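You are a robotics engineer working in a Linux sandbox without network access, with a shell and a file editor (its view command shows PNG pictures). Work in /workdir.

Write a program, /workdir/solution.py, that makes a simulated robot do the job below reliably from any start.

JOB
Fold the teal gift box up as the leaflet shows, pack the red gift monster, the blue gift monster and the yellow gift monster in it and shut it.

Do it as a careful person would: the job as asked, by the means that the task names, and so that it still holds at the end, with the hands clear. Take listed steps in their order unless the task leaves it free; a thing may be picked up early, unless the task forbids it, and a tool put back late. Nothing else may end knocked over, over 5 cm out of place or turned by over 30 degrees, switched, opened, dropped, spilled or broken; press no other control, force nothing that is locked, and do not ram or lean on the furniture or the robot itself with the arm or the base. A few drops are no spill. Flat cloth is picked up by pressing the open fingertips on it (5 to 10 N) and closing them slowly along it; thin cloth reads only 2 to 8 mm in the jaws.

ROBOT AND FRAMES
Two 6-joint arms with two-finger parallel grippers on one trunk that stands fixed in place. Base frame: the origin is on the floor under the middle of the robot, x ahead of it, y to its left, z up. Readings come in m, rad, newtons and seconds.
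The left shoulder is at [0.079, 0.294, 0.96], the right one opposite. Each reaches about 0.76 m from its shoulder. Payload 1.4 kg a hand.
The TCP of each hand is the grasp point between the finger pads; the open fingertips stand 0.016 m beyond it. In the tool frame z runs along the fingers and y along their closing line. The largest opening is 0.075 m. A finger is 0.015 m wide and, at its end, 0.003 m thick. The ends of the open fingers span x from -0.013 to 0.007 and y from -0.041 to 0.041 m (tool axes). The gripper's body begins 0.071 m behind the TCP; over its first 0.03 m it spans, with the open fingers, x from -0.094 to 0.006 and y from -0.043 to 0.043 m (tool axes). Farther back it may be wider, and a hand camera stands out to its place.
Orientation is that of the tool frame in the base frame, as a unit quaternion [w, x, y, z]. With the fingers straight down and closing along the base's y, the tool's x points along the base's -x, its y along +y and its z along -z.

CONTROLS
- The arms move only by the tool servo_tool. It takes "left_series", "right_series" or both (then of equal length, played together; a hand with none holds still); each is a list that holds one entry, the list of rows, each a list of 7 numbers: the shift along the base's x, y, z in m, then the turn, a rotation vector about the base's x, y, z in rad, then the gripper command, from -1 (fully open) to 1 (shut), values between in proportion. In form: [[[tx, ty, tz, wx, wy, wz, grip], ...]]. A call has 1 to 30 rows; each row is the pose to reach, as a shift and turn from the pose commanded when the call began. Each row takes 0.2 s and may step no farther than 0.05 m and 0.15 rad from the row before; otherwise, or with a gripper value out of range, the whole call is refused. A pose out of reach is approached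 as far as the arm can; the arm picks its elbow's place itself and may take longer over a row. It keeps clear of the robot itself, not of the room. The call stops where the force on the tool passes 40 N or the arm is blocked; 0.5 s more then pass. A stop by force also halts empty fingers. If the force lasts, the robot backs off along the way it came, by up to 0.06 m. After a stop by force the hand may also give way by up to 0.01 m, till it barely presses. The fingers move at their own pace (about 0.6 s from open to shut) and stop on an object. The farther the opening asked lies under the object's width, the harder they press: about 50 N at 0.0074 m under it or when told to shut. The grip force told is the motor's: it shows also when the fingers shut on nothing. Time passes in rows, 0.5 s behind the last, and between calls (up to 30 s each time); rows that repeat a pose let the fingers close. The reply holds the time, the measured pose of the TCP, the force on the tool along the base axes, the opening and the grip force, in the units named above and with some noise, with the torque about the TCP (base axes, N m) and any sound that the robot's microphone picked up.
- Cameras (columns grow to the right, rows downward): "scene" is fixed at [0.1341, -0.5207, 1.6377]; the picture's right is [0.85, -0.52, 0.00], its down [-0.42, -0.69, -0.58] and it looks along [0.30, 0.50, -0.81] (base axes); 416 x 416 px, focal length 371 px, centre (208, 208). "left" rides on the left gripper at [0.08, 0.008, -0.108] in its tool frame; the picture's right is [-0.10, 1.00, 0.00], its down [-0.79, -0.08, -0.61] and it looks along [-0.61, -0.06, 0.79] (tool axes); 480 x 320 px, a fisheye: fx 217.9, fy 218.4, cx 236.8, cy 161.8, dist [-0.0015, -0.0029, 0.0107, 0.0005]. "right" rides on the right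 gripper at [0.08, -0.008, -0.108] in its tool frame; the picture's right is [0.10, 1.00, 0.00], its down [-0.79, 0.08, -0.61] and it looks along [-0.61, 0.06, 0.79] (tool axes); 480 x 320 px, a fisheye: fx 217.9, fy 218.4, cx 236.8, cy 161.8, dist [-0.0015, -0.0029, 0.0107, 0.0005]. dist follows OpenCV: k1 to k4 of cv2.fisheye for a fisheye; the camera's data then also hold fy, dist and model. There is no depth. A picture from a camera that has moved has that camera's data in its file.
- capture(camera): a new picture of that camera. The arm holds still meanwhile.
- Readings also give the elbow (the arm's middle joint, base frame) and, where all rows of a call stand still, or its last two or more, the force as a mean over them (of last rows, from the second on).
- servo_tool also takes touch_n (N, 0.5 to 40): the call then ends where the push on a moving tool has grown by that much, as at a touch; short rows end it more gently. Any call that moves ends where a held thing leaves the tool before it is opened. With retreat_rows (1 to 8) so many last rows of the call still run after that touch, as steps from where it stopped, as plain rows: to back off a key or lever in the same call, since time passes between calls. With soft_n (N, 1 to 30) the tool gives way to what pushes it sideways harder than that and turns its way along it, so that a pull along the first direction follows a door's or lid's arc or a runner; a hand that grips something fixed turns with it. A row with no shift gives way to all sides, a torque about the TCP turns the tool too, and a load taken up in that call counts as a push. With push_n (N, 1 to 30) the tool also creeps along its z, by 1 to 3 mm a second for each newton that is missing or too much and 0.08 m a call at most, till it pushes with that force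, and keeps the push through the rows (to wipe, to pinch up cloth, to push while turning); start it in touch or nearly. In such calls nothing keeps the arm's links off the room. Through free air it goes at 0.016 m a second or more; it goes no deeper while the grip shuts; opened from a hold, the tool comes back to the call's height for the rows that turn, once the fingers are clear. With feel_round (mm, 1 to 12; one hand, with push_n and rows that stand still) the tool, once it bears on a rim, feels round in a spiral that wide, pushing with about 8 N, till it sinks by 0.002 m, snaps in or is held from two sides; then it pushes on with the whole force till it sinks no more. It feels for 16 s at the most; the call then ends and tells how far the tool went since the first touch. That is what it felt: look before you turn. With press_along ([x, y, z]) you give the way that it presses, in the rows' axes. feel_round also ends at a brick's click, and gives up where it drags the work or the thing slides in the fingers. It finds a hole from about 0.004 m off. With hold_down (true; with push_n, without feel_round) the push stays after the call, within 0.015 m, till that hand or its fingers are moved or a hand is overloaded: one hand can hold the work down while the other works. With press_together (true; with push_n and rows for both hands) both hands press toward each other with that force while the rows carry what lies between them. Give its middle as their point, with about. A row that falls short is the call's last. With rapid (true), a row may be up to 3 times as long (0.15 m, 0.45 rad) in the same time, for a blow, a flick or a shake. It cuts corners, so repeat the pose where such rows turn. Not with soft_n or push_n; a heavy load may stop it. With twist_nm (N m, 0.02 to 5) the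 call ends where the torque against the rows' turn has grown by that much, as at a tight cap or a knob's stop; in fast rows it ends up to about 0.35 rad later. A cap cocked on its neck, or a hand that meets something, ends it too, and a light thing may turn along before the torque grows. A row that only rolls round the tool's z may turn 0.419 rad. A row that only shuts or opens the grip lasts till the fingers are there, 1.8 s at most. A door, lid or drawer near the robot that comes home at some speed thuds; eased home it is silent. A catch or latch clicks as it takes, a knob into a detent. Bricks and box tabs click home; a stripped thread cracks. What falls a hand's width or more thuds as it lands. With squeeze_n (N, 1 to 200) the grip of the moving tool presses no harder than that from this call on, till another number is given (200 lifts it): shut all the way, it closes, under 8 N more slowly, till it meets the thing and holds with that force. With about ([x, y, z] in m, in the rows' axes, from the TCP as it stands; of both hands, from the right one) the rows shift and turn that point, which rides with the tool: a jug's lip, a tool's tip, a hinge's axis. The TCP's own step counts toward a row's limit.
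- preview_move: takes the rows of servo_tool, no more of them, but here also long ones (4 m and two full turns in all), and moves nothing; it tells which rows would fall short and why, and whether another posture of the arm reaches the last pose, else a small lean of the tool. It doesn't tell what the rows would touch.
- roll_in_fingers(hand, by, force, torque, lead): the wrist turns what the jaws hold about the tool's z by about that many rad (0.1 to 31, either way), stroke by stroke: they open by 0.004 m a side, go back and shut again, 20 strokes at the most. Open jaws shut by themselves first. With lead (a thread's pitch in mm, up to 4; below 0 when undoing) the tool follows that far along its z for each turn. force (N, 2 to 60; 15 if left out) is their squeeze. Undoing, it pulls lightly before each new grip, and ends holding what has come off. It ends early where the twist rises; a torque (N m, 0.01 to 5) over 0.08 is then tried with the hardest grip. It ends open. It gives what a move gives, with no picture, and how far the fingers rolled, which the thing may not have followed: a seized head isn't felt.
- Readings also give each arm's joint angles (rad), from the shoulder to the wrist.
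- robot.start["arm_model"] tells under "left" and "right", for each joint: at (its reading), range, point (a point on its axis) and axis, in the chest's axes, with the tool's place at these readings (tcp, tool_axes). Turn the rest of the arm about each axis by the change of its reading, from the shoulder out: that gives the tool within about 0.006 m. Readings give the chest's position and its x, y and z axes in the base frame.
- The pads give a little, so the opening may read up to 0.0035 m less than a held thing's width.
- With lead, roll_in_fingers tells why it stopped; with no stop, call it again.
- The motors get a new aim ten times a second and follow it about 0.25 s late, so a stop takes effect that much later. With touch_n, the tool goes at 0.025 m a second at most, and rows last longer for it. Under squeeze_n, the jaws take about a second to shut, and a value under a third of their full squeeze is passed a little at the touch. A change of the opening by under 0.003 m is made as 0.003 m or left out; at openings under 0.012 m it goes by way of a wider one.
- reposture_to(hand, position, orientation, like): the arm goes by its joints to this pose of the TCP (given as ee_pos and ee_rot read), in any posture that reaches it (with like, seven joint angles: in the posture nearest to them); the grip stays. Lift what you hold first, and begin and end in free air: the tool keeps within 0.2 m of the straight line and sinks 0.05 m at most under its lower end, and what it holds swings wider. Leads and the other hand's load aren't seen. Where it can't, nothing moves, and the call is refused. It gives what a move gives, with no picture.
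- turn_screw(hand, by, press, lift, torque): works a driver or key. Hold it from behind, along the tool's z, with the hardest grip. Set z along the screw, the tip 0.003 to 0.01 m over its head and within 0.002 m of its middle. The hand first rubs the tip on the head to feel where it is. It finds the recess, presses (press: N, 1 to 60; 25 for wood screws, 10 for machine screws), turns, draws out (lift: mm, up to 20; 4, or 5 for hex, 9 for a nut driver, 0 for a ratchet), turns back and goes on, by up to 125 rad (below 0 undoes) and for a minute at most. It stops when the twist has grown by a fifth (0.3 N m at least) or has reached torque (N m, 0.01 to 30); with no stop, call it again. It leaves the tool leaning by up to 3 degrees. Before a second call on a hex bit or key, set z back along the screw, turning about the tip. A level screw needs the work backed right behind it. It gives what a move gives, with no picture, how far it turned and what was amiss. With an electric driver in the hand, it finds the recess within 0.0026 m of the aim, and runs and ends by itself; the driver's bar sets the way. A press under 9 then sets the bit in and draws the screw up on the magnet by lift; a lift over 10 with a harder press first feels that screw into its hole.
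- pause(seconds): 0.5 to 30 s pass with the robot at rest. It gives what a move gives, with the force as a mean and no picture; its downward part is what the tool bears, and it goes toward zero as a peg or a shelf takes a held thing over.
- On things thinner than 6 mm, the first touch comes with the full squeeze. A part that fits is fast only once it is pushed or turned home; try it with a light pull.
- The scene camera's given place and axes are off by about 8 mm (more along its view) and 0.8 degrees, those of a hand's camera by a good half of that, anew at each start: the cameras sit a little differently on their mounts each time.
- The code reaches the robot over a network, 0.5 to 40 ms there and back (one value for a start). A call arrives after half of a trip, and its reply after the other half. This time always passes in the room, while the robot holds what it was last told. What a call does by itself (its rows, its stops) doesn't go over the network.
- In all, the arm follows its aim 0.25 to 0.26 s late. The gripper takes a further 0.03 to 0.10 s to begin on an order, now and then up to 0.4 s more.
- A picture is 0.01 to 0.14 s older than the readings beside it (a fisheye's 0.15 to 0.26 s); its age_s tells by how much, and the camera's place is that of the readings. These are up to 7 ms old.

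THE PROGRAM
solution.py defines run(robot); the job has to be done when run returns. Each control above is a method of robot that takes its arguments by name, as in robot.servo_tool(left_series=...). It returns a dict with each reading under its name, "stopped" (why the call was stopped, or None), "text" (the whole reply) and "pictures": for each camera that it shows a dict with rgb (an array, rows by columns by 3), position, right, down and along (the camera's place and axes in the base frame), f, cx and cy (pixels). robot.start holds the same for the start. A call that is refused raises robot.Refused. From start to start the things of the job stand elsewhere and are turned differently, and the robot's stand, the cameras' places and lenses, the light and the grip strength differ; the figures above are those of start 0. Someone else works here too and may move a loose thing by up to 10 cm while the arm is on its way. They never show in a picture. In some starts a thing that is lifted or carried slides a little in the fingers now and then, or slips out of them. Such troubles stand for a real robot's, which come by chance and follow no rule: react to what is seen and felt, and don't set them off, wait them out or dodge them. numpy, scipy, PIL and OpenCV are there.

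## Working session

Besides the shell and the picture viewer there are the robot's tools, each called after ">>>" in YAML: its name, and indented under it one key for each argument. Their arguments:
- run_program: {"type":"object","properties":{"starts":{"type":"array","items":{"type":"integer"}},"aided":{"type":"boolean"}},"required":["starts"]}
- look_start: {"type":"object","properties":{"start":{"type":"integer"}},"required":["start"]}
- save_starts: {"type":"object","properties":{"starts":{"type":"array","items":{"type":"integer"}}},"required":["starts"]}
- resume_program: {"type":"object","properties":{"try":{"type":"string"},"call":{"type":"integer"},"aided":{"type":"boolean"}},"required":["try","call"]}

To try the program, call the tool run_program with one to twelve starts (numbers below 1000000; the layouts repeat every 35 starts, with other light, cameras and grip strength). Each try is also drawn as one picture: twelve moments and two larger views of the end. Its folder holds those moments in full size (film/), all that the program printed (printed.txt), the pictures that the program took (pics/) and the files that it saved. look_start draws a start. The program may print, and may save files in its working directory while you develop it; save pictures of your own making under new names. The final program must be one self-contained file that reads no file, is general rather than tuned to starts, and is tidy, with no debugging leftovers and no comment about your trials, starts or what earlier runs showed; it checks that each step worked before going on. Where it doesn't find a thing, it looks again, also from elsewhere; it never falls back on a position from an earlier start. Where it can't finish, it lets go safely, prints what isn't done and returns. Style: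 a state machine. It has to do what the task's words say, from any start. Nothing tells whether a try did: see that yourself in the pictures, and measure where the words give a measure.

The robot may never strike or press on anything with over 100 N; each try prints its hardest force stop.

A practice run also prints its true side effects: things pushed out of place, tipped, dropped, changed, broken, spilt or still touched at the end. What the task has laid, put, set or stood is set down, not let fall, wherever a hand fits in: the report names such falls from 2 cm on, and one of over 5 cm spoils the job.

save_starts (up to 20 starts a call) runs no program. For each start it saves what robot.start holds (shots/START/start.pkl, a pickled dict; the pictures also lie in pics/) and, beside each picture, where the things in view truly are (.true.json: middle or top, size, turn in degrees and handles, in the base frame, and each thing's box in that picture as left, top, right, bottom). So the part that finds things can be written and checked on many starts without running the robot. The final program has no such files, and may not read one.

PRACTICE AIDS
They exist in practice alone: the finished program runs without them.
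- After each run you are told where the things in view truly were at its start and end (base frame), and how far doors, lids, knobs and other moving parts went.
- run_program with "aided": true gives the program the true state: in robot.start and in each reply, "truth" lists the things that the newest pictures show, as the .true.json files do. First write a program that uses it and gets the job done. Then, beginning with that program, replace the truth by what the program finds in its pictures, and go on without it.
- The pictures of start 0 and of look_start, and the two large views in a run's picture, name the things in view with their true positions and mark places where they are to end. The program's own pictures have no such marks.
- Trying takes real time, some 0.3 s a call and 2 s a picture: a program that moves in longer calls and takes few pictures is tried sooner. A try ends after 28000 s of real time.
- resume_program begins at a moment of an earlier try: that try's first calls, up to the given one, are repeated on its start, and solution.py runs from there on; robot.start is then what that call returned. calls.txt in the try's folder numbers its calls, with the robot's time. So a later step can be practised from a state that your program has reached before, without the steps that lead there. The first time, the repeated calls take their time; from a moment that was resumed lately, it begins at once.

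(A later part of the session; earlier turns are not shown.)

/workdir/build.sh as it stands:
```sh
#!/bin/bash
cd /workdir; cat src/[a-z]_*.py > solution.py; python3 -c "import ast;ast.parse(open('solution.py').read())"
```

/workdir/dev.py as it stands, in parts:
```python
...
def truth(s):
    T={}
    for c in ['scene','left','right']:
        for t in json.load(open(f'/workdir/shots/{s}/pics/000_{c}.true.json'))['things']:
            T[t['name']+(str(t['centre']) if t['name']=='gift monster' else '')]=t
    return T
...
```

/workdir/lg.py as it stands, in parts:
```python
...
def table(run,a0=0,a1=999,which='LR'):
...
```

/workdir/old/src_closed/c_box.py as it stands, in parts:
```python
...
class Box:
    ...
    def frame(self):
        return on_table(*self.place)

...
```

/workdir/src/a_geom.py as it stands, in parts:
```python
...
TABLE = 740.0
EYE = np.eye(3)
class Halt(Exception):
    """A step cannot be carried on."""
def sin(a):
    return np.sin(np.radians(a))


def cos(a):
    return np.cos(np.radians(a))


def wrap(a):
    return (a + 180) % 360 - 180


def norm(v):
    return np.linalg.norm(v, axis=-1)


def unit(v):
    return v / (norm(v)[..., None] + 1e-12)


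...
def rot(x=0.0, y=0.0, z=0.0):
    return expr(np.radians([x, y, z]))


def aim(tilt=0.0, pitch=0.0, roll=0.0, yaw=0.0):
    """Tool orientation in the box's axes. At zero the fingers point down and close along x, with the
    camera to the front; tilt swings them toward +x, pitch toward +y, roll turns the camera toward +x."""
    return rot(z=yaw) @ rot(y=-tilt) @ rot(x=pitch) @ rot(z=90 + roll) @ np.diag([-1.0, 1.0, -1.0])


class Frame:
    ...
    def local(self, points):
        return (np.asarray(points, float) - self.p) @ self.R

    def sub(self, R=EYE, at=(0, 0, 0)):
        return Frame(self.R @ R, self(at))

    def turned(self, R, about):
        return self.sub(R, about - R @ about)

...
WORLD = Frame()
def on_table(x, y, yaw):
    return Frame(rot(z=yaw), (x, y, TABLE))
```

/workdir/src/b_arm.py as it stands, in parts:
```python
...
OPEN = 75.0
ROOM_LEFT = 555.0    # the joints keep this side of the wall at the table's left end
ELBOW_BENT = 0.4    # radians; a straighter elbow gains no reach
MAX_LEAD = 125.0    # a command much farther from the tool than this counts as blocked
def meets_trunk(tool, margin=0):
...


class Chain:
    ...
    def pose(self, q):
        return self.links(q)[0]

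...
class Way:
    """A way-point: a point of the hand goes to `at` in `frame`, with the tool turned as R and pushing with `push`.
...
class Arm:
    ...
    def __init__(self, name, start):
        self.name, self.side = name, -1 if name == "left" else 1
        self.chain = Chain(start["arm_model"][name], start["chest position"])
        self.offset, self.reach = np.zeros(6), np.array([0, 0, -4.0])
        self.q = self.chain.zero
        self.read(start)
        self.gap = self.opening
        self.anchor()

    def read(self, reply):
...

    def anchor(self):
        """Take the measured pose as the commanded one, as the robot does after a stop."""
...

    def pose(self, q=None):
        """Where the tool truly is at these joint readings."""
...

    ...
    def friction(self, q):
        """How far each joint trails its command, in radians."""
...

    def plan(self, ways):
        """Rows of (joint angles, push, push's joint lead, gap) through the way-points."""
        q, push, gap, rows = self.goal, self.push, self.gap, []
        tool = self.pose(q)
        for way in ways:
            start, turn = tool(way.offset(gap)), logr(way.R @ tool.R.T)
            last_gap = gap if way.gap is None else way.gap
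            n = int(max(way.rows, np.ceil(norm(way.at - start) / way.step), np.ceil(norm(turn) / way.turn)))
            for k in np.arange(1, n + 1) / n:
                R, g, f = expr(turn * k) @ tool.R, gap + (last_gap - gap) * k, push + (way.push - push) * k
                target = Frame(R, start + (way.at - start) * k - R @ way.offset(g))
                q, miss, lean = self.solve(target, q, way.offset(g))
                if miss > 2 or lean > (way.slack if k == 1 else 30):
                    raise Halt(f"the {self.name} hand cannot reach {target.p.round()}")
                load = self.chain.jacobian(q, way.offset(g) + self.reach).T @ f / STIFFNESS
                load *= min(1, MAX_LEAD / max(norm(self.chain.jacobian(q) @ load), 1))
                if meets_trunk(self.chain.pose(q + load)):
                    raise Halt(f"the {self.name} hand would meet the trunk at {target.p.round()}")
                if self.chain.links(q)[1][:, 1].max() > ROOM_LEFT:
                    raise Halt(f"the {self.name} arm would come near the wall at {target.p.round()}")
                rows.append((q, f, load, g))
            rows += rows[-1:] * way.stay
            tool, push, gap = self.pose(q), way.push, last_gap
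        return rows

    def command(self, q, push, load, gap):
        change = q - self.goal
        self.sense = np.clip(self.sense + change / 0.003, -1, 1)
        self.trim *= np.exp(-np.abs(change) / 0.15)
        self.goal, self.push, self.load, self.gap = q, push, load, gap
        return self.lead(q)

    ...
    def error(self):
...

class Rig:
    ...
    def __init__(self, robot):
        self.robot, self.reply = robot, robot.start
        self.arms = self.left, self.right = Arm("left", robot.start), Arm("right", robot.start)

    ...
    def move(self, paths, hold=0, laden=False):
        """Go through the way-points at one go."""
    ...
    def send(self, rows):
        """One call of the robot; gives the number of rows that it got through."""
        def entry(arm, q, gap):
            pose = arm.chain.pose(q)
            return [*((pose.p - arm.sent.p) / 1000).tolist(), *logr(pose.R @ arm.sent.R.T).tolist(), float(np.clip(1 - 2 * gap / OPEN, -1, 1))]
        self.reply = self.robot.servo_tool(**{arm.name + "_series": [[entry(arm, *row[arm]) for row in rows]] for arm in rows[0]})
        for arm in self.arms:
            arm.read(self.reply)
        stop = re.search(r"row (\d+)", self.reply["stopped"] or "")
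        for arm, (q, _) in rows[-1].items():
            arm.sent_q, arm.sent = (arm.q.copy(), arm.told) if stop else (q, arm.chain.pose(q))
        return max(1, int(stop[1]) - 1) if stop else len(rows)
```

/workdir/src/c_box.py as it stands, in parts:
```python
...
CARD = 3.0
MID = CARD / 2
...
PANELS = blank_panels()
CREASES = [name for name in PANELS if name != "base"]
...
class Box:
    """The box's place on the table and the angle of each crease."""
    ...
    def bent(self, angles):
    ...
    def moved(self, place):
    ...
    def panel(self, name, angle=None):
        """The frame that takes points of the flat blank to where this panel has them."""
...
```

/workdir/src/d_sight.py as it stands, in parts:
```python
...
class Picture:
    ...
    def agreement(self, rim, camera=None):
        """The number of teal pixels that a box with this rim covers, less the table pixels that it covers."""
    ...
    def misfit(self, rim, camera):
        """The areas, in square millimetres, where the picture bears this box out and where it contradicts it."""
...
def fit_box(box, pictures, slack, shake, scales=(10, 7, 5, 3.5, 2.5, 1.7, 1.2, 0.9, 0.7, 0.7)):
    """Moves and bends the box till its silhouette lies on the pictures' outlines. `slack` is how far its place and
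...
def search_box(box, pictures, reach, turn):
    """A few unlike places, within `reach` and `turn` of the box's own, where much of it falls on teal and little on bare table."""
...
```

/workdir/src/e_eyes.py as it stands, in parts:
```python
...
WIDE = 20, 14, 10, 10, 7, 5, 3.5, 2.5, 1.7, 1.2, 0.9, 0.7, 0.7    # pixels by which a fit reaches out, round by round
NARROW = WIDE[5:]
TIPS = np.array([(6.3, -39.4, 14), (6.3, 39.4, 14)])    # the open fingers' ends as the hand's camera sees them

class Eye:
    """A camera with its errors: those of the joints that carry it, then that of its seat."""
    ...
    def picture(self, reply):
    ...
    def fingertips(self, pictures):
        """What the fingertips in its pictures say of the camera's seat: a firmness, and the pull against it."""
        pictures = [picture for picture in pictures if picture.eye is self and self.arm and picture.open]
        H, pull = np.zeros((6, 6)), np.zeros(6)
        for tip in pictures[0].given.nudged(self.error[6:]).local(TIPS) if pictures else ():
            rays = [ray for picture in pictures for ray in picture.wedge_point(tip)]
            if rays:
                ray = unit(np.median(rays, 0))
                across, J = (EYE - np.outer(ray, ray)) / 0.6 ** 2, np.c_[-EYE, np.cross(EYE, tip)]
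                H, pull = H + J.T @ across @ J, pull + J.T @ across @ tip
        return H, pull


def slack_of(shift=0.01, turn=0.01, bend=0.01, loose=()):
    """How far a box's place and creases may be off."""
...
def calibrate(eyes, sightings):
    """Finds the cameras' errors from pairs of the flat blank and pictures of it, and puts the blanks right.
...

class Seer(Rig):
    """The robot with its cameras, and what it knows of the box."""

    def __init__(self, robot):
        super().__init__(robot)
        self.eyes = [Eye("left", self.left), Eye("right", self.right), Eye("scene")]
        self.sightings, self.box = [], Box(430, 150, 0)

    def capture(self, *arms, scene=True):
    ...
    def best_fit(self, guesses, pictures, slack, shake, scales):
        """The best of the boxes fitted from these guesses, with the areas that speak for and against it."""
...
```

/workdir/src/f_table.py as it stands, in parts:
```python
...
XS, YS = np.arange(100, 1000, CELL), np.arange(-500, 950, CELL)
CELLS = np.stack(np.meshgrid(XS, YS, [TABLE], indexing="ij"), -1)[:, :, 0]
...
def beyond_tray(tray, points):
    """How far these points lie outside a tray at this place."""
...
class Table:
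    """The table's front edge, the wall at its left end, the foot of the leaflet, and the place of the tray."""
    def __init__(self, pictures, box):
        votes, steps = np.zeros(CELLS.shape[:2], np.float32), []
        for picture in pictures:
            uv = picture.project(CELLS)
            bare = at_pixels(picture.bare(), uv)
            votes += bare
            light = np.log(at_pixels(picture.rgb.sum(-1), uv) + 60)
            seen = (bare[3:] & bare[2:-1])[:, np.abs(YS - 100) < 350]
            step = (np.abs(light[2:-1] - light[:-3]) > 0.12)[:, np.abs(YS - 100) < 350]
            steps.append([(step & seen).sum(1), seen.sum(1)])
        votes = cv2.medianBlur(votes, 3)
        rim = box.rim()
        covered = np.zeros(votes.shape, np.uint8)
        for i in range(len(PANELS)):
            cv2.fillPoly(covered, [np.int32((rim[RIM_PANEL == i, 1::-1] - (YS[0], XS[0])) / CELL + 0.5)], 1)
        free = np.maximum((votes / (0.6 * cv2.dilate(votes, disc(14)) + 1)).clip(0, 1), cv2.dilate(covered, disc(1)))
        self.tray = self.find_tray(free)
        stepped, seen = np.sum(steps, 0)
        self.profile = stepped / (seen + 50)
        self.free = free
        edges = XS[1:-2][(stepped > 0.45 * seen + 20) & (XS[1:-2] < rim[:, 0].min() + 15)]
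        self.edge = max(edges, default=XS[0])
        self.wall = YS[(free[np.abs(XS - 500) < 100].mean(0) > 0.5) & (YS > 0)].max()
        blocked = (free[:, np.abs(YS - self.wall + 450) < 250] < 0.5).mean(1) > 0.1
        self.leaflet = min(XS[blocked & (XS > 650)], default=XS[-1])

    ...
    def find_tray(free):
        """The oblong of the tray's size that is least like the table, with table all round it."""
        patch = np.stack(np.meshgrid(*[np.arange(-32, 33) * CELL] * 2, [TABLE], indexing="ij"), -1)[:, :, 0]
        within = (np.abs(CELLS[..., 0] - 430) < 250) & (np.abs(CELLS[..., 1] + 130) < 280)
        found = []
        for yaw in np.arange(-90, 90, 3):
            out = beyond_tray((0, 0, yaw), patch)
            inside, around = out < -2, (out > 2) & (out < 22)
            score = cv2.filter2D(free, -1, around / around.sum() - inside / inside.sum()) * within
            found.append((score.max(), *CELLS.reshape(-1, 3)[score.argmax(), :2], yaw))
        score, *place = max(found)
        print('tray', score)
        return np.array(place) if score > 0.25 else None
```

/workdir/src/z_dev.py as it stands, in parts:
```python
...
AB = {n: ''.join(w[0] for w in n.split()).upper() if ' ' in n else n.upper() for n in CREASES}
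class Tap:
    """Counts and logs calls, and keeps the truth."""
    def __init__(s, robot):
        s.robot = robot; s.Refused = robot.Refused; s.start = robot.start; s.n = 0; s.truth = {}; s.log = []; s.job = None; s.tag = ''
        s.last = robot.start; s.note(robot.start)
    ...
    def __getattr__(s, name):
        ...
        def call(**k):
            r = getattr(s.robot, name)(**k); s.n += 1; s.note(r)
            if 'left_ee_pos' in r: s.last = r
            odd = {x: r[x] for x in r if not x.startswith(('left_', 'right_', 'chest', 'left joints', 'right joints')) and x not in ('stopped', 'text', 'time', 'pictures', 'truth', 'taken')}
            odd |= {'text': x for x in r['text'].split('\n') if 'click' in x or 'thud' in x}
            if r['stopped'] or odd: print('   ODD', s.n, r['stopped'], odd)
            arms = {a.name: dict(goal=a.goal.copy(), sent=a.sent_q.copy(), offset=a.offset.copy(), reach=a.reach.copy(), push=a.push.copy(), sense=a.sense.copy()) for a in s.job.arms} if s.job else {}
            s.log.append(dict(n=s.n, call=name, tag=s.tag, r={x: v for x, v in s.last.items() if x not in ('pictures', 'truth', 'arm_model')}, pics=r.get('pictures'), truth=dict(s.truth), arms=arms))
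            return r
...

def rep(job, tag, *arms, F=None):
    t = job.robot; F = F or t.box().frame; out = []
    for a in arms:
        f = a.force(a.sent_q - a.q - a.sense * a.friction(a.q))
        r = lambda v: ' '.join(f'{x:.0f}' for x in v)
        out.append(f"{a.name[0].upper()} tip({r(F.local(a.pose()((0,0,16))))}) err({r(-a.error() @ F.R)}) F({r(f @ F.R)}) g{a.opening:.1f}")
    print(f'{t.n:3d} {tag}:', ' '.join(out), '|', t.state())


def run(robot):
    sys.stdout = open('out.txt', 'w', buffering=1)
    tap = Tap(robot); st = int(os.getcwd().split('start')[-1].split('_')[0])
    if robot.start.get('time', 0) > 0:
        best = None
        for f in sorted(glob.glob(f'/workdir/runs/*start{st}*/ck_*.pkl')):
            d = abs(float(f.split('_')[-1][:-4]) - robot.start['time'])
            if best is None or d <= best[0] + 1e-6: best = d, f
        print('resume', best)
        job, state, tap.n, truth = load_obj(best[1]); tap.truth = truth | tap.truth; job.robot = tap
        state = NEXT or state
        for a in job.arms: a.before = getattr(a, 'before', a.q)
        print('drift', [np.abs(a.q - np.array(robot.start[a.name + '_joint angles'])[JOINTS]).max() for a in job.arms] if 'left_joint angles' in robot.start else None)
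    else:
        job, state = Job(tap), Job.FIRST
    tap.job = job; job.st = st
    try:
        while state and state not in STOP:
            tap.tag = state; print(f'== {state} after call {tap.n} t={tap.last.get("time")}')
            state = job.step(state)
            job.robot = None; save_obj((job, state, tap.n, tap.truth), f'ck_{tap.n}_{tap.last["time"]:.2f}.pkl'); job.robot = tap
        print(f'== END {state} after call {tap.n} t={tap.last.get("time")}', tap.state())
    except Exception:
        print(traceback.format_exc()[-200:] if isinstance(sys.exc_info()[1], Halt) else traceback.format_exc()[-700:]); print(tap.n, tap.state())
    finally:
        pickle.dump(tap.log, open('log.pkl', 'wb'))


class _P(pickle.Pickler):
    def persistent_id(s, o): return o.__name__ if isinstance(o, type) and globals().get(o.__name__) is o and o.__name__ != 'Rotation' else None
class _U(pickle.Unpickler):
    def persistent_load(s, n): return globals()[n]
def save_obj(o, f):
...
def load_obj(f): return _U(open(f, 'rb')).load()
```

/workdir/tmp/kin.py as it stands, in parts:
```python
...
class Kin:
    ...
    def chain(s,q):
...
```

```bash
cd /workdir && cp -r src old/src_pre_vision && python3 - <<'E'
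p='/workdir/src/e_eyes.py'; s=open(p).read()
s=s.replace("(6.3, -39.4, 14), (6.3, 39.4, 14)","(6.8, -39, 14), (6.8, 39, 14)").replace("            if rays:\n","            if len(rays) > 1:\n")
s=s.replace("NARROW = WIDE[5:]","MIDDLE, NARROW = WIDE[3:], WIDE[5:]")
s=s[:s.index("class Seer")]+'''def best_fit(guesses, pictures, slack, shake, scales):
    """The best of the boxes fitted from these guesses; `right` and `wrong` are the areas that speak for and against it."""
    fits = []
    for guess in guesses:
        box, cameras, _ = fit_box(guess, pictures, slack, shake, scales)
        rim = box.rim()
        box.right, box.wrong = sum(picture.misfit(rim, camera) for picture, camera in zip(pictures, cameras))
        fits.append(box)
    return max(fits, key=lambda box: box.right - 2 * box.wrong)


def scan_creases(box, pictures, names):
    """The box with these creases set, one after the other, to the angles that the pictures bear out best."""
    for name in sorted(names, key=CREASES.index):
        now = box.angles[name]
        box = max((box.bent({name: angle}) for angle in [now, *range(-50 if "ear" in name else 0, 111, 10)]),
                  key=lambda other: sum(picture.agreement(other.rim()) for picture in pictures) - 0.4 * abs(other.angles[name] - now))
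    return box


class Seer(Rig):
    """The robot with its cameras, and what it knows of the box."""

    LOOKOUTS = ((26, 6, 0), (-30, 10, 0)), ((15, 30, 40), (-45, 25, -30)), ((45, 15, -30), (-20, 25, 40))

    def __init__(self, robot):
        super().__init__(robot)
        self.eyes = [Eye("left", self.left), Eye("right", self.right), Eye("scene")]
        self.sightings, self.loose = [], set()
        self.box = self.hoped = Box(430, 150, 0)

    def capture(self, *arms, scene=False):
        return [eye.picture(self.robot.capture(camera=eye.name)) for eye in self.eyes if eye.arm in arms or scene and not eye.arm]

    def gaze(self, arm, target, tilt, pitch, roll=0, far=200, gap=OPEN):
        """A way-point from which this hand's camera looks at the target, more aslant if it must."""
        for more in 0, 10, -10, 20, -20, 30, 40, 50:
            R = aim(tilt, pitch + more, roll * (1 - abs(more) / 60), -90)
            way = Way(WORLD, target - R @ (-20, 0, far - 16), R, gap, slack=20, step=46)
            if arm.can([way]):
                return way
        raise Halt(f"the {arm.name} hand cannot look at {np.round(target)}")

    def sight_blank(self, pictures):
        """Finds the flat blank, with cameras that may not be calibrated yet."""
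        how = pictures, slack_of(100, 30), (8, 3), WIDE
        box = best_fit([self.box], *how)
        if box.wrong > 0.015 * box.right or box.right < 4e4:
            box = best_fit([box] + search_box(Box(430, 150, 0), pictures, 228, 180), *how)
        self.note("sight", box, pictures)
        if box.wrong < 0.04 * box.right and box.right > 4e4:
            self.box = self.hoped = Box(*box.place)
            self.sightings.append([self.box, pictures])

    def expect(self, angles=None, place=None):
        """Notes what the coming step is meant to change."""
        self.hoped = self.box.bent(angles or {}).moved(self.box.place if place is None else place)
        self.loose = set(angles or ())

    def believe(self, box):
        self.box, self.hoped = box, box.bent({name: self.hoped.angles[name] for name in self.loose})

    def look(self):
        """Finds the box's place and folds anew, from other lookouts if need be."""
        for views in self.LOOKOUTS:
            rim = self.hoped.rim()
            middle = np.r_[(rim.min(0) + rim.max(0))[:2] / 4 + self.hoped.place[:2] / 2, max(TABLE + 20, rim[:, 2].max() - 70)]
            self.move({arm: self.gaze(arm, middle - (0, 50 * arm.side, 0), *view) for arm, view in zip(self.arms, views)}, hold=1)
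            pictures = self.capture(*self.arms)
            how = slack_of(10, 4, 2.5, self.loose), (0.8, 0.2), MIDDLE
            box = best_fit([self.hoped, self.box], pictures, *how)
            if box.wrong > 150:
                box = best_fit([box, scan_creases(box, pictures, self.loose)], pictures, *how)
            if box.wrong > 0.015 * box.right or box.right < 2e4:
                pictures += self.capture(scene=True)
                guesses = [box] + [scan_creases(guess, pictures, self.loose) for guess in search_box(self.hoped, pictures, 156, 90)]
                box = best_fit(guesses, pictures, *how)
                box = best_fit([box, scan_creases(box, pictures, CREASES)], pictures, *how)
            self.note("look", box, pictures)
            if box.wrong < 0.03 * box.right and box.right > 2e4:
                self.loose = set()
                return self.believe(box)
        raise Halt("the box cannot be made out")

    def ready(self, paths):
        """Goes to where the work begins, and makes sure that the box is still as it was; gives its frame."""
        self.move(paths, hold=1)
        pictures = self.capture(*paths)
        box = best_fit([self.box], pictures, slack_of(2, 0.7, 1.5), (0.8, 0.2), NARROW)
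        self.note("ready", box, pictures)
        if box.wrong > 0.03 * box.right + 100:
            raise Halt("the box is not as it was")
        self.believe(box)
        return box.frame
'''
open(p,'w').write(s)

p='/workdir/src/b_arm.py'; s=open(p).read()
s=s.replace("ROOM_LEFT = 555.0    # the joints keep this side of the wall at the table's left end\n","")
s=s.replace("> ROOM_LEFT:","> self.room:")
s=s.replace("        self.q = self.chain.zero\n","        self.q, self.room = self.chain.zero, 560.0    # its joints keep to the right of `room`\n")
s=s.replace('''    def command(self, q, push, load, gap):''','''    def can(self, ways):
        try:
            return bool(self.plan(ways))
        except Halt:
            return False

    def command(self, q, push, load, gap):''')
open(p,'w').write(s)

p='/workdir/src/f_table.py'; s=open(p).read()
s=s.replace("        print('tray', score)\n","").replace("        self.profile = stepped / (seen + 50)\n        self.free = free\n","")
s=s.replace("np.abs(YS - self.wall + 450) < 250] < 0.5).mean(1) > 0.1","np.abs(YS - 150) < 200] < 0.5).mean(1) > 0.15")
s+='''
    def crowding(self, box, places):
        """How much the box's rim lacks in clearance at each of these places."""
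        x, y, _ = box.frame.local(box.rim())[::4].T
        px, py, yaw = np.moveaxis(places, -1, 0)[..., None]
        x, y = px + cos(yaw) * x - sin(yaw) * y, py + sin(yaw) * x + cos(yaw) * y
        room = (beyond_tray(self.tray, np.stack([x, y, 0 * x], -1)).min(-1), self.wall - y.max(-1), self.leaflet - x.max(-1),
                x.min(-1) / 3 - 20, (x.mean(-1) - self.edge) / 3)
        return sum((25 - gap).clip(0) ** 2 for gap in room)

    def route(self, box, goal):
        """Places along which the box can be slid to its goal, turning on the way where there is room."""
        def shifted(places, by):
            x, y, yaw = np.moveaxis(places, -1, 0)
            return np.stack([x - by * sin(yaw), y + by * cos(yaw), yaw], -1)
        first, last, routes = shifted(box.place, 60), shifted(np.array(goal, float), 60), []
        vias = [(first + last)[:2] / 2] + [(x, y) for x in range(340, 600, 30) for y in range(100, 480, 40)]
        turn = wrap(last[2] - first[2])
        for turn in [turn] + [turn - 360 * np.sign(turn)] * int(abs(turn) > 130):
            for a, b in (0, 1), (0.5, 0.5), (0, 0.6), (0.4, 1), (0.2, 0.8):
                knots = np.array([[first, (*via, first[2] + a * turn), (*via, first[2] + b * turn), (*last[:2], first[2] + turn)] for via in vias])
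                places = shifted(np.concatenate([np.linspace(knots[:, i], knots[:, i + 1], 9, axis=1)[:, 1:] for i in range(3)], 1), -60)
                lengths = norm(np.diff(knots, axis=1) * (1, 1, 2)).repeat(8, 1) / 8
                costs = ((self.crowding(box, places) + 30) * lengths).sum(1)
                routes.append((costs.min(), places[costs.argmin()]))
        places = min(routes, key=lambda route: route[0])[1]
        gone = np.r_[0, np.cumsum(norm(np.diff(np.vstack([box.place, places]), axis=0) * (1, 1, 3)) + 1e-6)]
        marks = np.linspace(0, gone[-1], int(gone[-1] / 20) + 3)
        return np.array([np.interp(marks, gone, column) for column in np.vstack([box.place, places]).T]).T

    def tray_end(self, near, far):
        """How far to the left the tray reaches between these distances from the robot."""
        return CELLS[(beyond_tray(self.tray, CELLS) < 0) & (CELLS[..., 0] > near) & (CELLS[..., 0] < far), 1].max(initial=-300)

    def for_walls(self):
        x = min(max(410, self.edge + 135), self.leaflet - 325)
        return np.array([x, max(130, self.tray_end(x - 190, x + 280) + 180), -85])

    def for_wings(self):
        x = max(340, self.edge + 80)
        return np.array([x, max(130, self.tray_end(x - 100, x + 280) + 170), -90])

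    def for_lid(self):
        x = max(400, self.edge + 100)
        return np.array([x, max(50, self.tray_end(x - 120, x + 120) + 110), 0])
'''
open(p,'w').write(s)
E
cat > src/g_job.py <<'E'


# ---------------------------------------------------------------- the job
STOP = ()
NEXT = None


def rest(most):
    """The angle to which a crease springs back from the most that it was bent."""
    return max(0.0, 0.61 * most - 10)


def crease(B, name, s):
    """A frame on the crease of a panel that hangs on the flat part of the box, with the panel toward s times x."""
    _, (x, y), out, _ = PANELS[name]
    return B.sub(rot(z=np.degrees(np.arctan2(s * out[1], s * out[0]))), (x, y + 12 * ("wing" in name), MID))


def swung(s, angle, r, off=0):
    """In a crease's frame, the place r from the crease and off behind the panel."""
    return s * (r * cos(angle) + off * sin(angle)), 0, r * sin(angle) - off * cos(angle)


class Job(Seer):
    FIRST = "survey",

    def __init__(self, robot):
        super().__init__(robot)
        self.table, self.latched, self.packed = None, False, []

    def hands(self, name):
        """This hand and the other."""
        return self.arms[::1 if name == "left" else -1]

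    def step(self, state, *about):
        return getattr(self, state)(*about) or ("inspect",)

    def rep(self, tag, *arms, **k):
        rep(self, tag, *arms, **k)

    def note(self, *a):
        note(self, *a)

    def back_off(self):
        """Lets go and draws both hands back along their fingers, then up."""
        for arm in self.arms:
            arm.anchor()
        for back, up in (0, 0), (40, 15), (20, 90):
            paths = {}
            for arm in self.arms:
                tool = arm.pose(arm.goal)
                way = Way(WORLD, tool((0, 0, 16 - back)) + (0, 0, up), tool.R, max(arm.gap, 50 * (arm.opening > 1)), slack=30, stay=2 * (not up))
                if tool.p[2] < TABLE + 190 and arm.can([way]):
                    paths[arm] = way
            if paths:
                self.move(paths)

    def astray(self, goal):
        off = wrap(self.box.place - goal)
        return norm((self.box.place - goal)[:2]) > 25 or abs(off[2]) > 8

    def inspect(self):
        """Looks at the box and chooses the first step that is not done."""
        self.look()
        angles, names = self.box.angles, ("left", "right")
        if not self.latched:
            if self.astray(self.table.for_walls()):
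                return "slide", self.table.for_walls()
            if self.sightings:
                return "study",
            if min(angles["left side"], angles["right side"]) < 25:
                return "raise_sides",
            for name in names:
                if angles[name + " side"] < 76:
                    return "press_side", name
            for name in names:
                for end in "front", "back":
                    if angles[f"{name} {end} ear"] < 75:
                        return "fold_ear", name, end
            if angles["front wall"] < 14:
                return "tip_forward",
            return ("front_wall",) if angles["front wall"] < 80 else ("seat",)
        for name in names:
            if angles[name + " lid wing"] < 85:
                if self.astray(self.table.for_wings()):
                    return "slide", self.table.for_wings()
                return "raise_wing" if angles[name + " lid wing"] < 25 else "press_wing", name
        if not self.packed and self.astray(self.table.for_lid()):
            return "slide", self.table.for_lid()
        if angles["back wall"] < 22:
            return "back_wall",
        if angles["lid flap"] < 40:
            return "lid_flap",
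        if len(self.packed) < 3:
            return "pack",
        return ("shut",) if angles["lid"] < 80 else ("done",)

    # ------------------------------------------------------------ getting to know the table

    def survey(self):
        L, R = self.arms
        if not self.sightings:
            self.sight_blank([eye.picture(self.robot.start) for eye in self.eyes])
        for left, right in (((5, 10, -70, 240, 0), (-10, 10, 70, 240, 0)), ((30, 5, 0, 210), (-35, 10, 0, 210)),
                            ((10, 40, 55, 190), (-30, 35, -55, 200)), ((40, 25, -40, 170), (-45, 5, 20, 200))):
            middle = np.clip(self.box.frame((0, 60, 0)), (380, 80, 0), (500, 250, TABLE))
            aside = np.interp(right[0], (-30, -10), (middle[1] - 110, -130))
            self.move({L: self.gaze(L, middle + (0, 50, 0), *left), R: self.gaze(R, np.r_[middle[0], aside, TABLE], *right)}, hold=2)
            self.sight_blank(self.capture(L, R, scene=True))
        if len(self.sightings) < 3:
            return "survey",
        calibrate(self.eyes, self.sightings)
        self.box = self.hoped = self.sightings[-1][0]
        self.table = Table([picture for _, pictures in self.sightings for picture in pictures], self.box)
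        L.room = self.table.wall - 110
        print("table", vars(self.table))
        if self.table.tray is None:
            return "survey",
        if self.astray(self.table.for_walls()):
            return "slide", self.table.for_walls()

    def study(self):
        """Calibrates the hands on the flat blank, in postures like those of the work."""
        L, R = self.arms
        for left, right in (((50, 15, 0, 130), (-50, 15, 0, 130)), ((15, 0, -85, 150), (-15, 5, 70, 150)), ((10, -10, 10, 130), (-15, 0, -20, 130)),
                            ((15, 35, 60, 150), (-25, 35, -50, 150)), ((60, 30, -15, 150), (-60, 25, 15, 150))):
            self.move({arm: self.gaze(arm, self.box.frame((110 * arm.side, 20, 0)), *view) for arm, view in ((L, left), (R, right))}, hold=2)
            self.sight_blank(self.capture(L, R))
        calibrate(self.eyes, self.sightings)
        self.note("calibrated", self.sightings[-1][0], [])
        self.box = self.hoped = self.sightings[-1][0]
        self.sightings = []

    def slide(self, goal):
        """The left hand presses on the box with its open fingertips and slides it toward the goal."""
        L, box = self.left, self.box
        places = self.table.route(box, goal)
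        spots = [(0, 20), (-25, 0), (25, 0), (0, -20)]
        if max(box.angles["left side"], box.angles["right side"]) < 10:
            spots += [(0, 110), (-70, 0), (70, 0), (0, 200), (0, -110)]

        def ways(places, spot, roll):
            frames = [on_table(*place) for place in places]
            along = unit(np.gradient([F((*spot, 0)) for F in frames], axis=0))
            return [Way(WORLD, F((*spot, CARD)), aim(0, 0, roll + place[2] - places[len(places) // 2, 2], -90), OPEN,
                        push=4 * (0 < k < len(places) - 1) * along[k] - (0, 0, 10), point=(-20 * (len(spots) < 5), 0, 16), step=25, slack=4)
                    for k, (F, place) in enumerate(zip(frames, places))]

        def above(way, high, **k):
            return Way(WORLD, way.at + (0, 0, high), way.R, OPEN, point=way.point, **k)
        choices = (ways(places[:max(2, int(len(places) * share))], spot, roll) for share in (1, 0.6, 0.3) for roll in (0, -30, 30, -60, 60) for spot in spots)
        path = next((path for path in choices if min(way.at[0] for way in path) > self.table.edge + 45 and L.can([above(path[0], 70)] + path)), None)
        if path is None:
            raise Halt("the box cannot be slid")
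        self.ready({L: above(path[0], 70)})
        self.expect(place=places[len(path) - 1])
        self.move({L: [above(path[0], 20, step=25), above(path[0], 0, step=6)]})
        self.rep("touch", L)
        path[0].rows = 2
        self.move({L: path[:1]})
        self.rep("down", L)
        self.move({L: path[1:] + [above(path[-1], 0, rows=2), above(path[-1], 80)]})

    # ------------------------------------------------------------ sides and ears

    def raise_sides(self):
        L, R = self.arms
        B, holder = self.box.frame, aim(-30, 12)
        B = self.ready({L: Way(B, (-152, 0, 30), aim(5), OPEN, 1), R: Way(B, (120, 0, 30), holder, 0)})
        self.expect({"left side": 46, "right side": 46})
        self.move({R: [Way(B, (120, 0, 3), holder, step=6), Way(B, (120, 0, 3), holder, push=(0, 0, -18), rows=3)],
                   L: [Way(B, (-150, 0, 0), aim(5), None, 1, (0, 0, -1), step=6), Way(B, (-150, 0, 0), aim(5), None, 1, (0, 0, -1), rows=2),
                       Way(B, (-138, 0, 0), aim(5), None, 1, (7, 0, -2), rows=4)]})
        self.rep("push", L, R)
        c = B.local(L.pose()((0, OPEN / 2, 16))) + (0, 0, 16)
        self.move({L: [Way(B, c, aim(5), None, 1, (7, 0, 0), rows=7), Way(B, c, aim(5, 35), None, 1, (7, 0, 0), turn=4),
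                       Way(B, c, aim(32, 35), None, 1, (4.3, 0, 0), turn=5), Way(B, c, aim(49, 35), None, 1, (3, 0, 0), turn=5),
                       Way(B, c + (10, 0, -3), aim(57, 29), None, 1, (1, 0, 0), turn=5), Way(B, c + (22, 0, -5), aim(64, 15), None, 1, turn=5)]})
        self.rep("in", L)
        self.move({L: Way(L.pose(L.goal), (0, 0, 16), EYE, 0, rows=4)}, hold=2)
        self.rep("grip", L)
        self.gripped(L)
        self.move({R: [Way(B, (120, 0, 10), holder, rows=3), Way(B, (190, 0, 100), aim(-45, 15), 45)]})

        def on_side(B, s, angle, r=17, pitch=15, **k):
            return Way(B, (s * (89 + r * cos(angle)), 0, MID + r * sin(angle)), aim(-s * (90 - angle), pitch), **k)
        self.move({L: [Way(B, (-106, 0, 50), aim(64, 15), step=15), Way(B, (-106, 0, 105), aim(80, 15), step=15)],
                   R: Way(B, (160, 0, 58), aim(-64, 25), 50, -1)}, laden=True)
        self.move({R: Way(B, (108, 0, 33), aim(-64, 25), 50, -1, step=15)})
        self.rep("under", L, R)
        up = B.sub(at=(0, 0, 45))
        self.move({L: on_side(up, -1, 18, step=10), R: on_side(up, 1, 26, 22, 25, finger=-1, step=5)})
        self.rep("level", L, R)
        self.move({L: on_side(up, -1, 26, rows=4), R: on_side(up, 1, 26, 22, 25, gap=0, finger=-1, rows=4)}, hold=2)
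        self.rep("grip", L, R)
        self.move({a: [on_side(B.sub(at=(0, 0, 45 * min(1, 1.6 * (1 - k)))), a.side, 26 + 70 * k, 20 + 3 * a.side, 20 + 5 * a.side)
                       for k in np.linspace(0.1, 1, 10)] for a in self.arms})
        self.rep("both", L, R)
        self.move({a: [on_side(B, a.side, x, 20 + 3 * a.side, 20 + 5 * a.side) for x in np.linspace(89, 55, 5)]
                   + [on_side(B, a.side, 52, 20 + 3 * a.side, 20 + 5 * a.side, gap=30, rows=2), on_side(B, a.side, 52, 75, 20)] for a in self.arms})

    @staticmethod
    def gripped(arm):
        if arm.opening < 1:
            raise Halt(f"the {arm.name} hand has missed the card")

    def hover(self, at, R):
        return Way(self.box.frame, (*at, CARD + 65), R, 0)

    def hold(self, at, R, force=12):
        B, at = self.box.frame, np.array([*at, CARD])
        return [Way(B, at + (0, 0, 22), R, step=25), Way(B, at, R, step=6), Way(B, at, R, push=(0, 0, -force), rows=3)]

    @staticmethod
    def let_go(arm):
        f = arm.pose(arm.goal)
        return [Way(WORLD, f((0, 0, 16)), f.R, rows=2), Way(WORLD, f((0, 0, 16)) + (0, 0, 75), f.R)]

    def press_side(self, hand):
        arm, other = self.hands(hand)
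        s, name, r, top = arm.side, hand + " side", 37, 160
        start, spot = self.box.angles[name], ((-s * 25, 0), aim(s * 35, 15))

        def at(angle, r=r, off=0, force=0, **k):
            B, push = self.box.frame, force * np.array([-s * sin(angle), 0, cos(angle)]) - (0, 0, force / 4)
            return Way(B, B.local(self.box.panel(name, angle)((s * (89 + r), 0, -off))), aim(-s * 48, 15), 30, -s, push, **k)
        B = self.ready({other: self.hover(*spot), arm: at(start, 80, 10)})
        self.expect({name: 86, hand + " front ear": -35, hand + " back ear": -35})
        self.move({other: self.hold(*spot), arm: at(start, r, 8, step=15)})
        self.rep("ready", arm, other)
        self.move({arm: [at(a, force=min(5 + (a - 60) / 40, 0.15 * (a - start))) for a in np.linspace(start, 135, 10)]})
        self.rep("135", arm)
        force = 7
        for _ in range(5):
            self.move({arm: at(top, force=force, rows=2)})
            x, _, z = B.local(arm.pose()((0, -s * arm.opening / 2, 16)))
            angle = np.degrees(np.arctan2(z - MID - 2.5, s * x - 89)) % 360
            self.rep(f"top {angle:.0f}", arm)
            if angle > top - 2:
                break
            force += min(4, 0.8 + 0.2 * (top - angle))
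        self.move({arm: [at(a, force=max(0, a - 90) / 12) for a in np.linspace(145, 82, 7)] + [at(78, 80, 10)], other: []})
        self.move({other: self.let_go(other)})

    def fold_ear(self, hand, which):
        arm, other = self.hands(hand)
        s, end, side, ear = arm.side, -1 if which == "front" else 1, hand + " side", f"{hand} {which} ear"
        tilt, pitch = {(-1, -1): (10, (0, 8)), (-1, 1): (15, (8, 8)), (1, -1): (12, (0, 8)), (1, 1): (22, (33, 33))}[s, end]
        start, flank, spot = self.box.angles[side], -26 if end < 0 else 7, ((-s * 25, 0), aim(s * 35, 15))

        def at(angle, lean, gap, off=0, high=0, force=0, near=0, **k):
            B, F = self.box.frame, self.box.bent({side: lean}).panel(ear, angle)
            t = np.interp(angle, (25, 65, 140, 175), (38, 35, 35, 38) if end < 0 else (40, 35, 35, 38))
            gap = min(gap, t * sin(max(90, angle)) + np.interp(angle, (115, 150, 175), (26, 7, 0)))
            p = F((s * (89 + 46), end * (71 + t), -8 * max(0, cos(angle))))
            push = force * 44 / t * F.R[:, 2] @ B.R * (angle < 100, 1, 0)
            ways = [Way(B, B.local(p) + (s * off, -end * near, high), aim(-s * tilt, a), gap, s, push, (flank, 0, -4), **k)
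                    for a in np.arange(np.interp(angle, (0, 60), pitch), -20, -2)]
            return next((way for way in ways if not meets_trunk(way.tool(), 3)), ways[-1])
        out = 14 - 58 * sin(min(0, self.box.angles[ear]))
        B = self.ready({other: self.hover(*spot), arm: at(0, start, 30, out, 50, near=18)})
        self.expect({ear: 92})
        self.move({other: self.hold(*spot), arm: at(0, start, 30, out, near=18, step=20, stay=1)})
        self.rep("beside", arm)
        lean = 75 if end < 0 else 83
        self.move({arm: [at(0, start, 30, 20, force=0.4, near=11, step=12), at(0, 89, 30, force=0.9, near=5, step=12), at(15, 89, 30, force=1.3),
                         at(30, 87, 35, force=1.4), at(45, 85, 42, force=1.4), at(60, lean + 4, 56, force=1.4)]})
        self.rep("begun", arm)
        self.move({arm: [at(a, lean, 70, force=1 + a / 140) for a in (75, 90, 105, 120, 135)]})
        self.rep("swept", arm)
        shut = at(175, 88 - tilt, 2, rows=2)
        self.move({arm: [at(150, lean, 26, force=2.2), at(163, 88 - tilt, 15, force=2.4), shut]}, hold=2)
        self.rep("pinched", arm)

        def outside(x, gap, high=0, **k):
            return Way(B, (s * x, B.local(shut.at)[1], 48 + high), B.R.T @ shut.R, gap, -s, point=(flank, 0, -4), **k)
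        self.move({arm: [outside(93, 20), outside(91, OPEN, rows=4, stay=1), outside(100, OPEN, 10), outside(105, OPEN, 50)]})
        self.move({other: self.let_go(other)})

    # ------------------------------------------------------------ front wall

    def take_wall(self, arm, grip):
        """Grips a standing wall from above; gives the box's frame."""
        B = self.ready({arm: grip(self.box.frame, 65, gap=36)})
        self.move({arm: [grip(B, step=15), grip(B, gap=0, stay=2)]})
        self.rep("taken", arm)
        self.gripped(arm)
        return B

    def tip_forward(self):
        """Tips the box over its front crease, so that the front wall stays up a little."""
        L = self.left

        def grip(F, high=0, angle=0, **k):
            way = Way(F.turned(rot(x=angle), np.array([0, -74, 0])), (-55, 71, 22 + high), aim(0, 0, -90), **k)
            way.push = np.array([0, 0, -min(3.0, angle / 5)])
            return way
        B = self.take_wall(L, grip)
        self.expect({"front wall": 20})
        self.move({L: [grip(B, 0, a, turn=5) for a in np.linspace(0, 54, 11)[1:]]}, laden=True)
        self.rep("tipped", L)
        self.move({L: [grip(B, 0, a) for a in np.linspace(54, 0, 8)[1:]] + [grip(B, gap=36, stay=2), grip(B, 70)]})

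    def front_wall(self):
        L, R = self.arms
        start, spot = self.box.angles["front wall"], ((25, 35), aim(-38, 15, 40))

        def inner(wall, top, fold, y):
            return self.box.frame.local(self.box.bent({"front wall": wall, "wall top": top, "inner wall": fold}).panel("inner wall")((-10, y, 0)))

        def lift(wall, force, gap=OPEN, off=(0, 0, 0), step=12, **k):
            at = inner(wall, 2 * force, 2 * force, -176) + (0, 0, -np.interp(wall, (20, 30), (14, 20))) + off
            return Way(self.box.frame, at, aim(15, 0, -90), gap, -1, (0, force, 0), step=step, **k)

        def over(wall, top, fold, gap, push=(0, 0), off=(0, 0, 0), step=10, **k):
            total = wall + top + fold
            edge = inner(wall, top, fold, -176) + (0, -5, -11)
            face = inner(wall, top, fold, -166) + (0, np.interp(total, (150, 210), (-2.5, 0)), 0)
            at = edge + (face - edge) * np.clip((total - 85) / 30, 0, 1) + off
            return Way(self.box.frame, at, aim(15, 0, -90), gap, 1, (0, *push), step=step, **k)
        B = self.ready({R: self.hover(*spot), L: lift(start, 0, off=(0, -7, 80), step=40)})
        self.expect({"front wall": 90, "wall top": 80, "inner wall": 100})
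        self.move({R: self.hold(*spot), L: lift(start, 0, off=(0, -7, 0), step=15)})
        self.rep("ready", L, R)
        self.move({L: [lift(start, 0.5, off=(0, 2, 0), stay=1), lift(30, 1), lift(40, 1.1), lift(50, 1.3), lift(60, 1.5), lift(72, 1.7, 60),
                       lift(85, 2, 45), lift(90, 3, 45, stay=1)]})
        self.rep("first", L)
        self.move({L: [lift(70, 1.2, 40), lift(55, 0.5, 40), lift(42, 0, 40, (0, -10, 0)), lift(42, 0, 40, (0, -10, 40), stay=1),
                       over(40, 0, 0, 0, off=(0, -10, 30), stay=1), over(40, 0, 0, 0, off=(0, -10, -3), step=15)]})
        self.rep("second", L)
        self.move({L: [over(41, 0, 0, 0, (0.6, 0), (0, 2, -3), stay=1), over(50, 2, 1, 0, (0.9, 0), (0, 1, -2)), over(60, 3, 2, 0, (1.2, 0)),
                       over(76, 4, 4, 15, (1.7, 0)), over(90, 8, 7, 40, (3.2, -1))]})
        self.rep("upright", L)
        self.move({L: [over(91, 18, 13, 55, (5, -3)), over(91, 36, 12, 70, (4, -3.6)), over(91, 55, 11, 75, (2.8, -4))]})
        self.rep("up", L)
        self.move({L: [over(90, 75, 10, 75, (1.5, -4.5)), over(89, 88, 14, 75, (0.5, -6.3))]})
        self.rep("level", L)
        self.move({L: [over(85, 90, 32, 75, (-0.8, -7.2)), over(78, 90, 52, 65, (-1.5, -6.3))]})
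        self.rep("over", L)
        self.move({L: [over(82, 90, 62, 40, (-1, -5), rows=2), over(88, 90, 75, 22, (0, -3), rows=2)]})
        self.rep("down", L)

        def pinch(gap, down=0, z=14, **k):
            return Way(B, (-10, -70.5, z), aim(15, 0, -90), gap, push=(0, 0, -down), **k)
        for gap, down in (12, 3), (4, 6), (7.5, 10), (11, 10), (15, 5):
            self.move({L: pinch(gap, down, rows=2)}, hold=2)
            self.rep(f"pinched {gap} {down}", L)
        self.move({L: [pinch(40, stay=2), pinch(40, z=80)]})
        self.move({R: self.let_go(R)})

    def seat(self):
        """Presses the top of the front wall down, till its tabs click."""
        L = self.left

        def at(z, down=0, **k):
            return Way(self.box.frame, (-20, -69.5, z), aim(15, 5), 0, push=(0, 0, -down), **k)
        self.ready({L: at(100)})
        self.expect({"front wall": 90, "wall top": 82, "inner wall": 97})
        self.move({L: at(65, stay=1)})
        for down in 5, 10, 16:
            self.move({L: at(54, down, step=6, rows=2)}, hold=1)
            self.rep(f"press {down}", L)
            if self.clicks > 1:
                break
        self.move({L: [at(54, rows=3), at(100)]})
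        self.latched = self.clicks > 0

    # ------------------------------------------------------------ wings, back wall and flap

    def raise_wing(self, hand):
        """The other hand tips the box, so that this one can take the wing by its edge and bend it up."""
        arm, other = self.hands(hand)
        s, name, tip, first, top = arm.side, hand + " lid wing", 14, 30, 92
        slant, B = 23 + 9 * s, self.box.frame

        def grip(F, high=0, **k):
            return Way(F, (-s * 89.5, 15, 26 + high), aim(0, 5 - 5 * s), **k)

        def tipped(angle):
            return B.turned(rot(x=angle), np.array([0, -74, 0]))

        def edge(tip, angle, r=22, **k):
            return Way(crease(tipped(tip), name, s), swung(s, angle, r), aim(-s * (90 - angle), slant), **k)

        def under(out, low, **k):
            return Way(crease(tipped(tip), name, s), (s * out, 0, -low), aim(-s * (90 - first), slant), OPEN, -s, **k)
        self.move({arm: edge(tip, 55, 150, gap=60)})
        B = self.take_wall(other, grip)
        self.expect({name: rest(top)})
        self.move({other: grip(tipped(tip), step=10, stay=1)}, laden=True)
        self.rep("tipped", other)
        self.move({arm: [under(75, 26, stay=1), under(22, 32, step=15, stay=1), edge(tip, first, gap=0, finger=-s, rows=5, stay=2)]})
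        self.rep("edge", arm)
        self.gripped(arm)
        path = [(tip * max(0, 1 - (a - first) / 48), a) for a in np.linspace(first, top, 8)[1:]]
        self.move({arm: [edge(*p, turn=12) for p in path], other: [grip(tipped(p[0])) for p in path]})
        self.rep("up", arm, other)
        free = 71
        self.move({arm: [edge(0, a) for a in np.linspace(top, free + 5, 4)[1:]] + [edge(0, free, gap=60, rows=3, stay=1), edge(0, free, 80)]})
        self.move({other: [grip(B, gap=36, stay=2), grip(B, 60)]})

    def press_wing(self, hand):
        arm, other = self.hands(hand)
        s, name, r = arm.side, hand + " lid wing", 33
        start, spot = self.box.angles[name], ((-s * 25, 195), aim(s * (26 - 4 * s), 12 - 4 * s))

        def at(angle, r=r, off=0, force=0, **k):
            push = force * np.array([-s * sin(angle), 0, cos(angle)]) - (0, 0, force / 4)
            return Way(crease(self.box.frame, name, s), swung(s, angle, r, off), aim(-s * np.interp(angle, (60, 120), (48, 38)), 15 + 5 * s), 30, -s, push, **k)
        self.ready({other: self.hover(*spot), arm: at(start, 80, 10)})
        self.expect({name: 94})
        self.move({other: self.hold(*spot, 8), arm: at(start, r + 5, 6, step=15)})
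        self.rep("ready", arm)
        self.move({arm: [at(a, force=min(4.5 + (a - 60) / 50, 0.14 * (a - start))) for a in np.linspace(start, 135, 10)]})
        self.rep("135", arm)
        self.move({arm: [at(150, force=6.5), at(165, force=7.5), at(174, force=11, rows=3)]}, hold=1)
        self.rep("top", arm)
        self.move({arm: [at(a, force=max(0, a - 100) / 14) for a in np.linspace(165, 90, 7)] + [at(80, 90, 10)]})
        self.move({other: self.let_go(other)})

    def back_wall(self):
        """The left hand rolls the box over onto its back wall."""
        L, R = self.arms

        def grip(F, high=0, angle=0, **k):
            way = Way(F.turned(rot(x=-angle), np.array([0, 74, 0])), (0, -70, 24 + high), aim(0, 38, 0, -90), **k)
            way.push = np.array([0, 0, -min(2.5, angle / 10)])
            return way
        self.move({R: Way(WORLD, (380, self.box.place[1] - 260, 920), aim(-20, 15, yaw=-90))})
        B = self.take_wall(L, grip)
        self.expect({"back wall": 30})
        self.move({L: [grip(B, 0, a) for a in np.linspace(0, 90, 15)[1:]]}, hold=1, laden=True)
        self.rep("rolled", L)
        self.move({L: [grip(B, 0, a) for a in np.linspace(90, 0, 13)[1:]] + [grip(B, gap=40, stay=2), grip(B, 110)]})

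    def lid_flap(self):
        L, wall, top = self.left, self.box.angles["back wall"], 120

        def edge(lid, angle, r=22, along=-10, **k):
            hinge = crease(self.box.frame.turned(rot(x=lid), np.array([0, 74, MID])), "lid flap", -1)
            return Way(hinge, np.add(swung(-1, angle, r), (0, along, 0)), aim(90 - angle, 35), turn=12, **k)
        B = self.ready({L: [Way(self.box.frame, (-120, 150, 220), aim(30, 35, 0, -90), OPEN), edge(wall, 10, 30, -120)]})
        self.expect({"lid flap": rest(top)})
        self.move({L: edge(wall, 8, step=20, stay=1)})
        self.rep("around", L)
        self.move({L: edge(wall, 5, gap=0, rows=4, stay=2)})
        self.rep("edge", L)
        self.gripped(L)
        self.move({L: [edge(wall + (25 - wall) * k, 5 + (top - 5) * k) for k in np.linspace(0, 1, 15)[1:]]}, hold=1)
        self.rep("flap in", L)
        free = rest(top) + 11
        self.move({L: [edge(25 + (wall - 25) * k, top + (free - top) * k) for k in np.linspace(0, 1, 6)[1:]]
                   + [edge(wall, free, gap=60, rows=3, stay=1), edge(wall, free, 70, -30), Way(B, (-100, 240, 210), aim(50, 35, 0, -90))]})

    # ------------------------------------------------------------ packing and shutting

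    def pack(self):
        L, R = self.arms
        self.robot.capture(camera="scene")
        return "done",

    def on_lid(self, wall, lid, d=122, off=0, force=0, drag=0, **k):
        """The left fingertips on the outside of the lid, d from its crease."""
        B, F = self.box.frame, self.box.bent({"back wall": wall, "lid": lid}).panel("lid")
        R = aim(np.interp(wall + lid, (40, 90, 160), (82, 60, 35)), np.interp(wall + lid, (40, 120), (38, 20)), 0, -90)
        return Way(B, B.local(F((0, 123 + d, -off))), R, 0, push=B.R.T @ F.R @ (0, -drag, force), **k)

    def astride(self, lid, d, gap, force, ahead=0, **k):
        """The left hand's front fingertip on the lid, d from its crease, and the other behind the back wall."""
        B, F = self.box.frame, self.box.bent({"back wall": 90, "lid": lid}).panel("lid")
        tilt = np.interp(lid, (0, 35, 50, 60, 70, 80, 90), (60, 43, 43, 42, 38, 33, 25))
        R = aim(tilt, np.interp(lid, (0, 30), (27, 20)), 0, -90)
        return Way(B, B.local(F((0, 123 + d, 0))), R, gap, -1, B.R.T @ F.R @ (0, 0, force) - (0, ahead, 0), **k)

    def shut(self):
        L, R = self.arms
        start = self.box.angles["back wall"]

        def weigh(back=0, high=0, force=0, **k):
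            return Way(self.box.frame, (82, -20 - back, 51 + high), aim(-66, 5, 0, -90), 0, push=(0, 0, -force), **k)

        def behind(high):
            first = self.on_lid(start, 0, 118, 20)
            return Way(WORLD, first.at + self.box.frame.R @ (-30, 36, high), first.R, 0)
        B = self.ready({L: behind(110), R: weigh(0, 60)})
        self.expect({"back wall": 88, "lid": 95, "lid flap": 85})
        self.move({L: [behind(0), behind(0), behind(0), self.on_lid(start, 0, 118, 20, step=20)], R: [weigh(0, 20, stay=1), weigh(step=8), weigh(force=11, rows=3)]})
        self.rep("ready", L, R)
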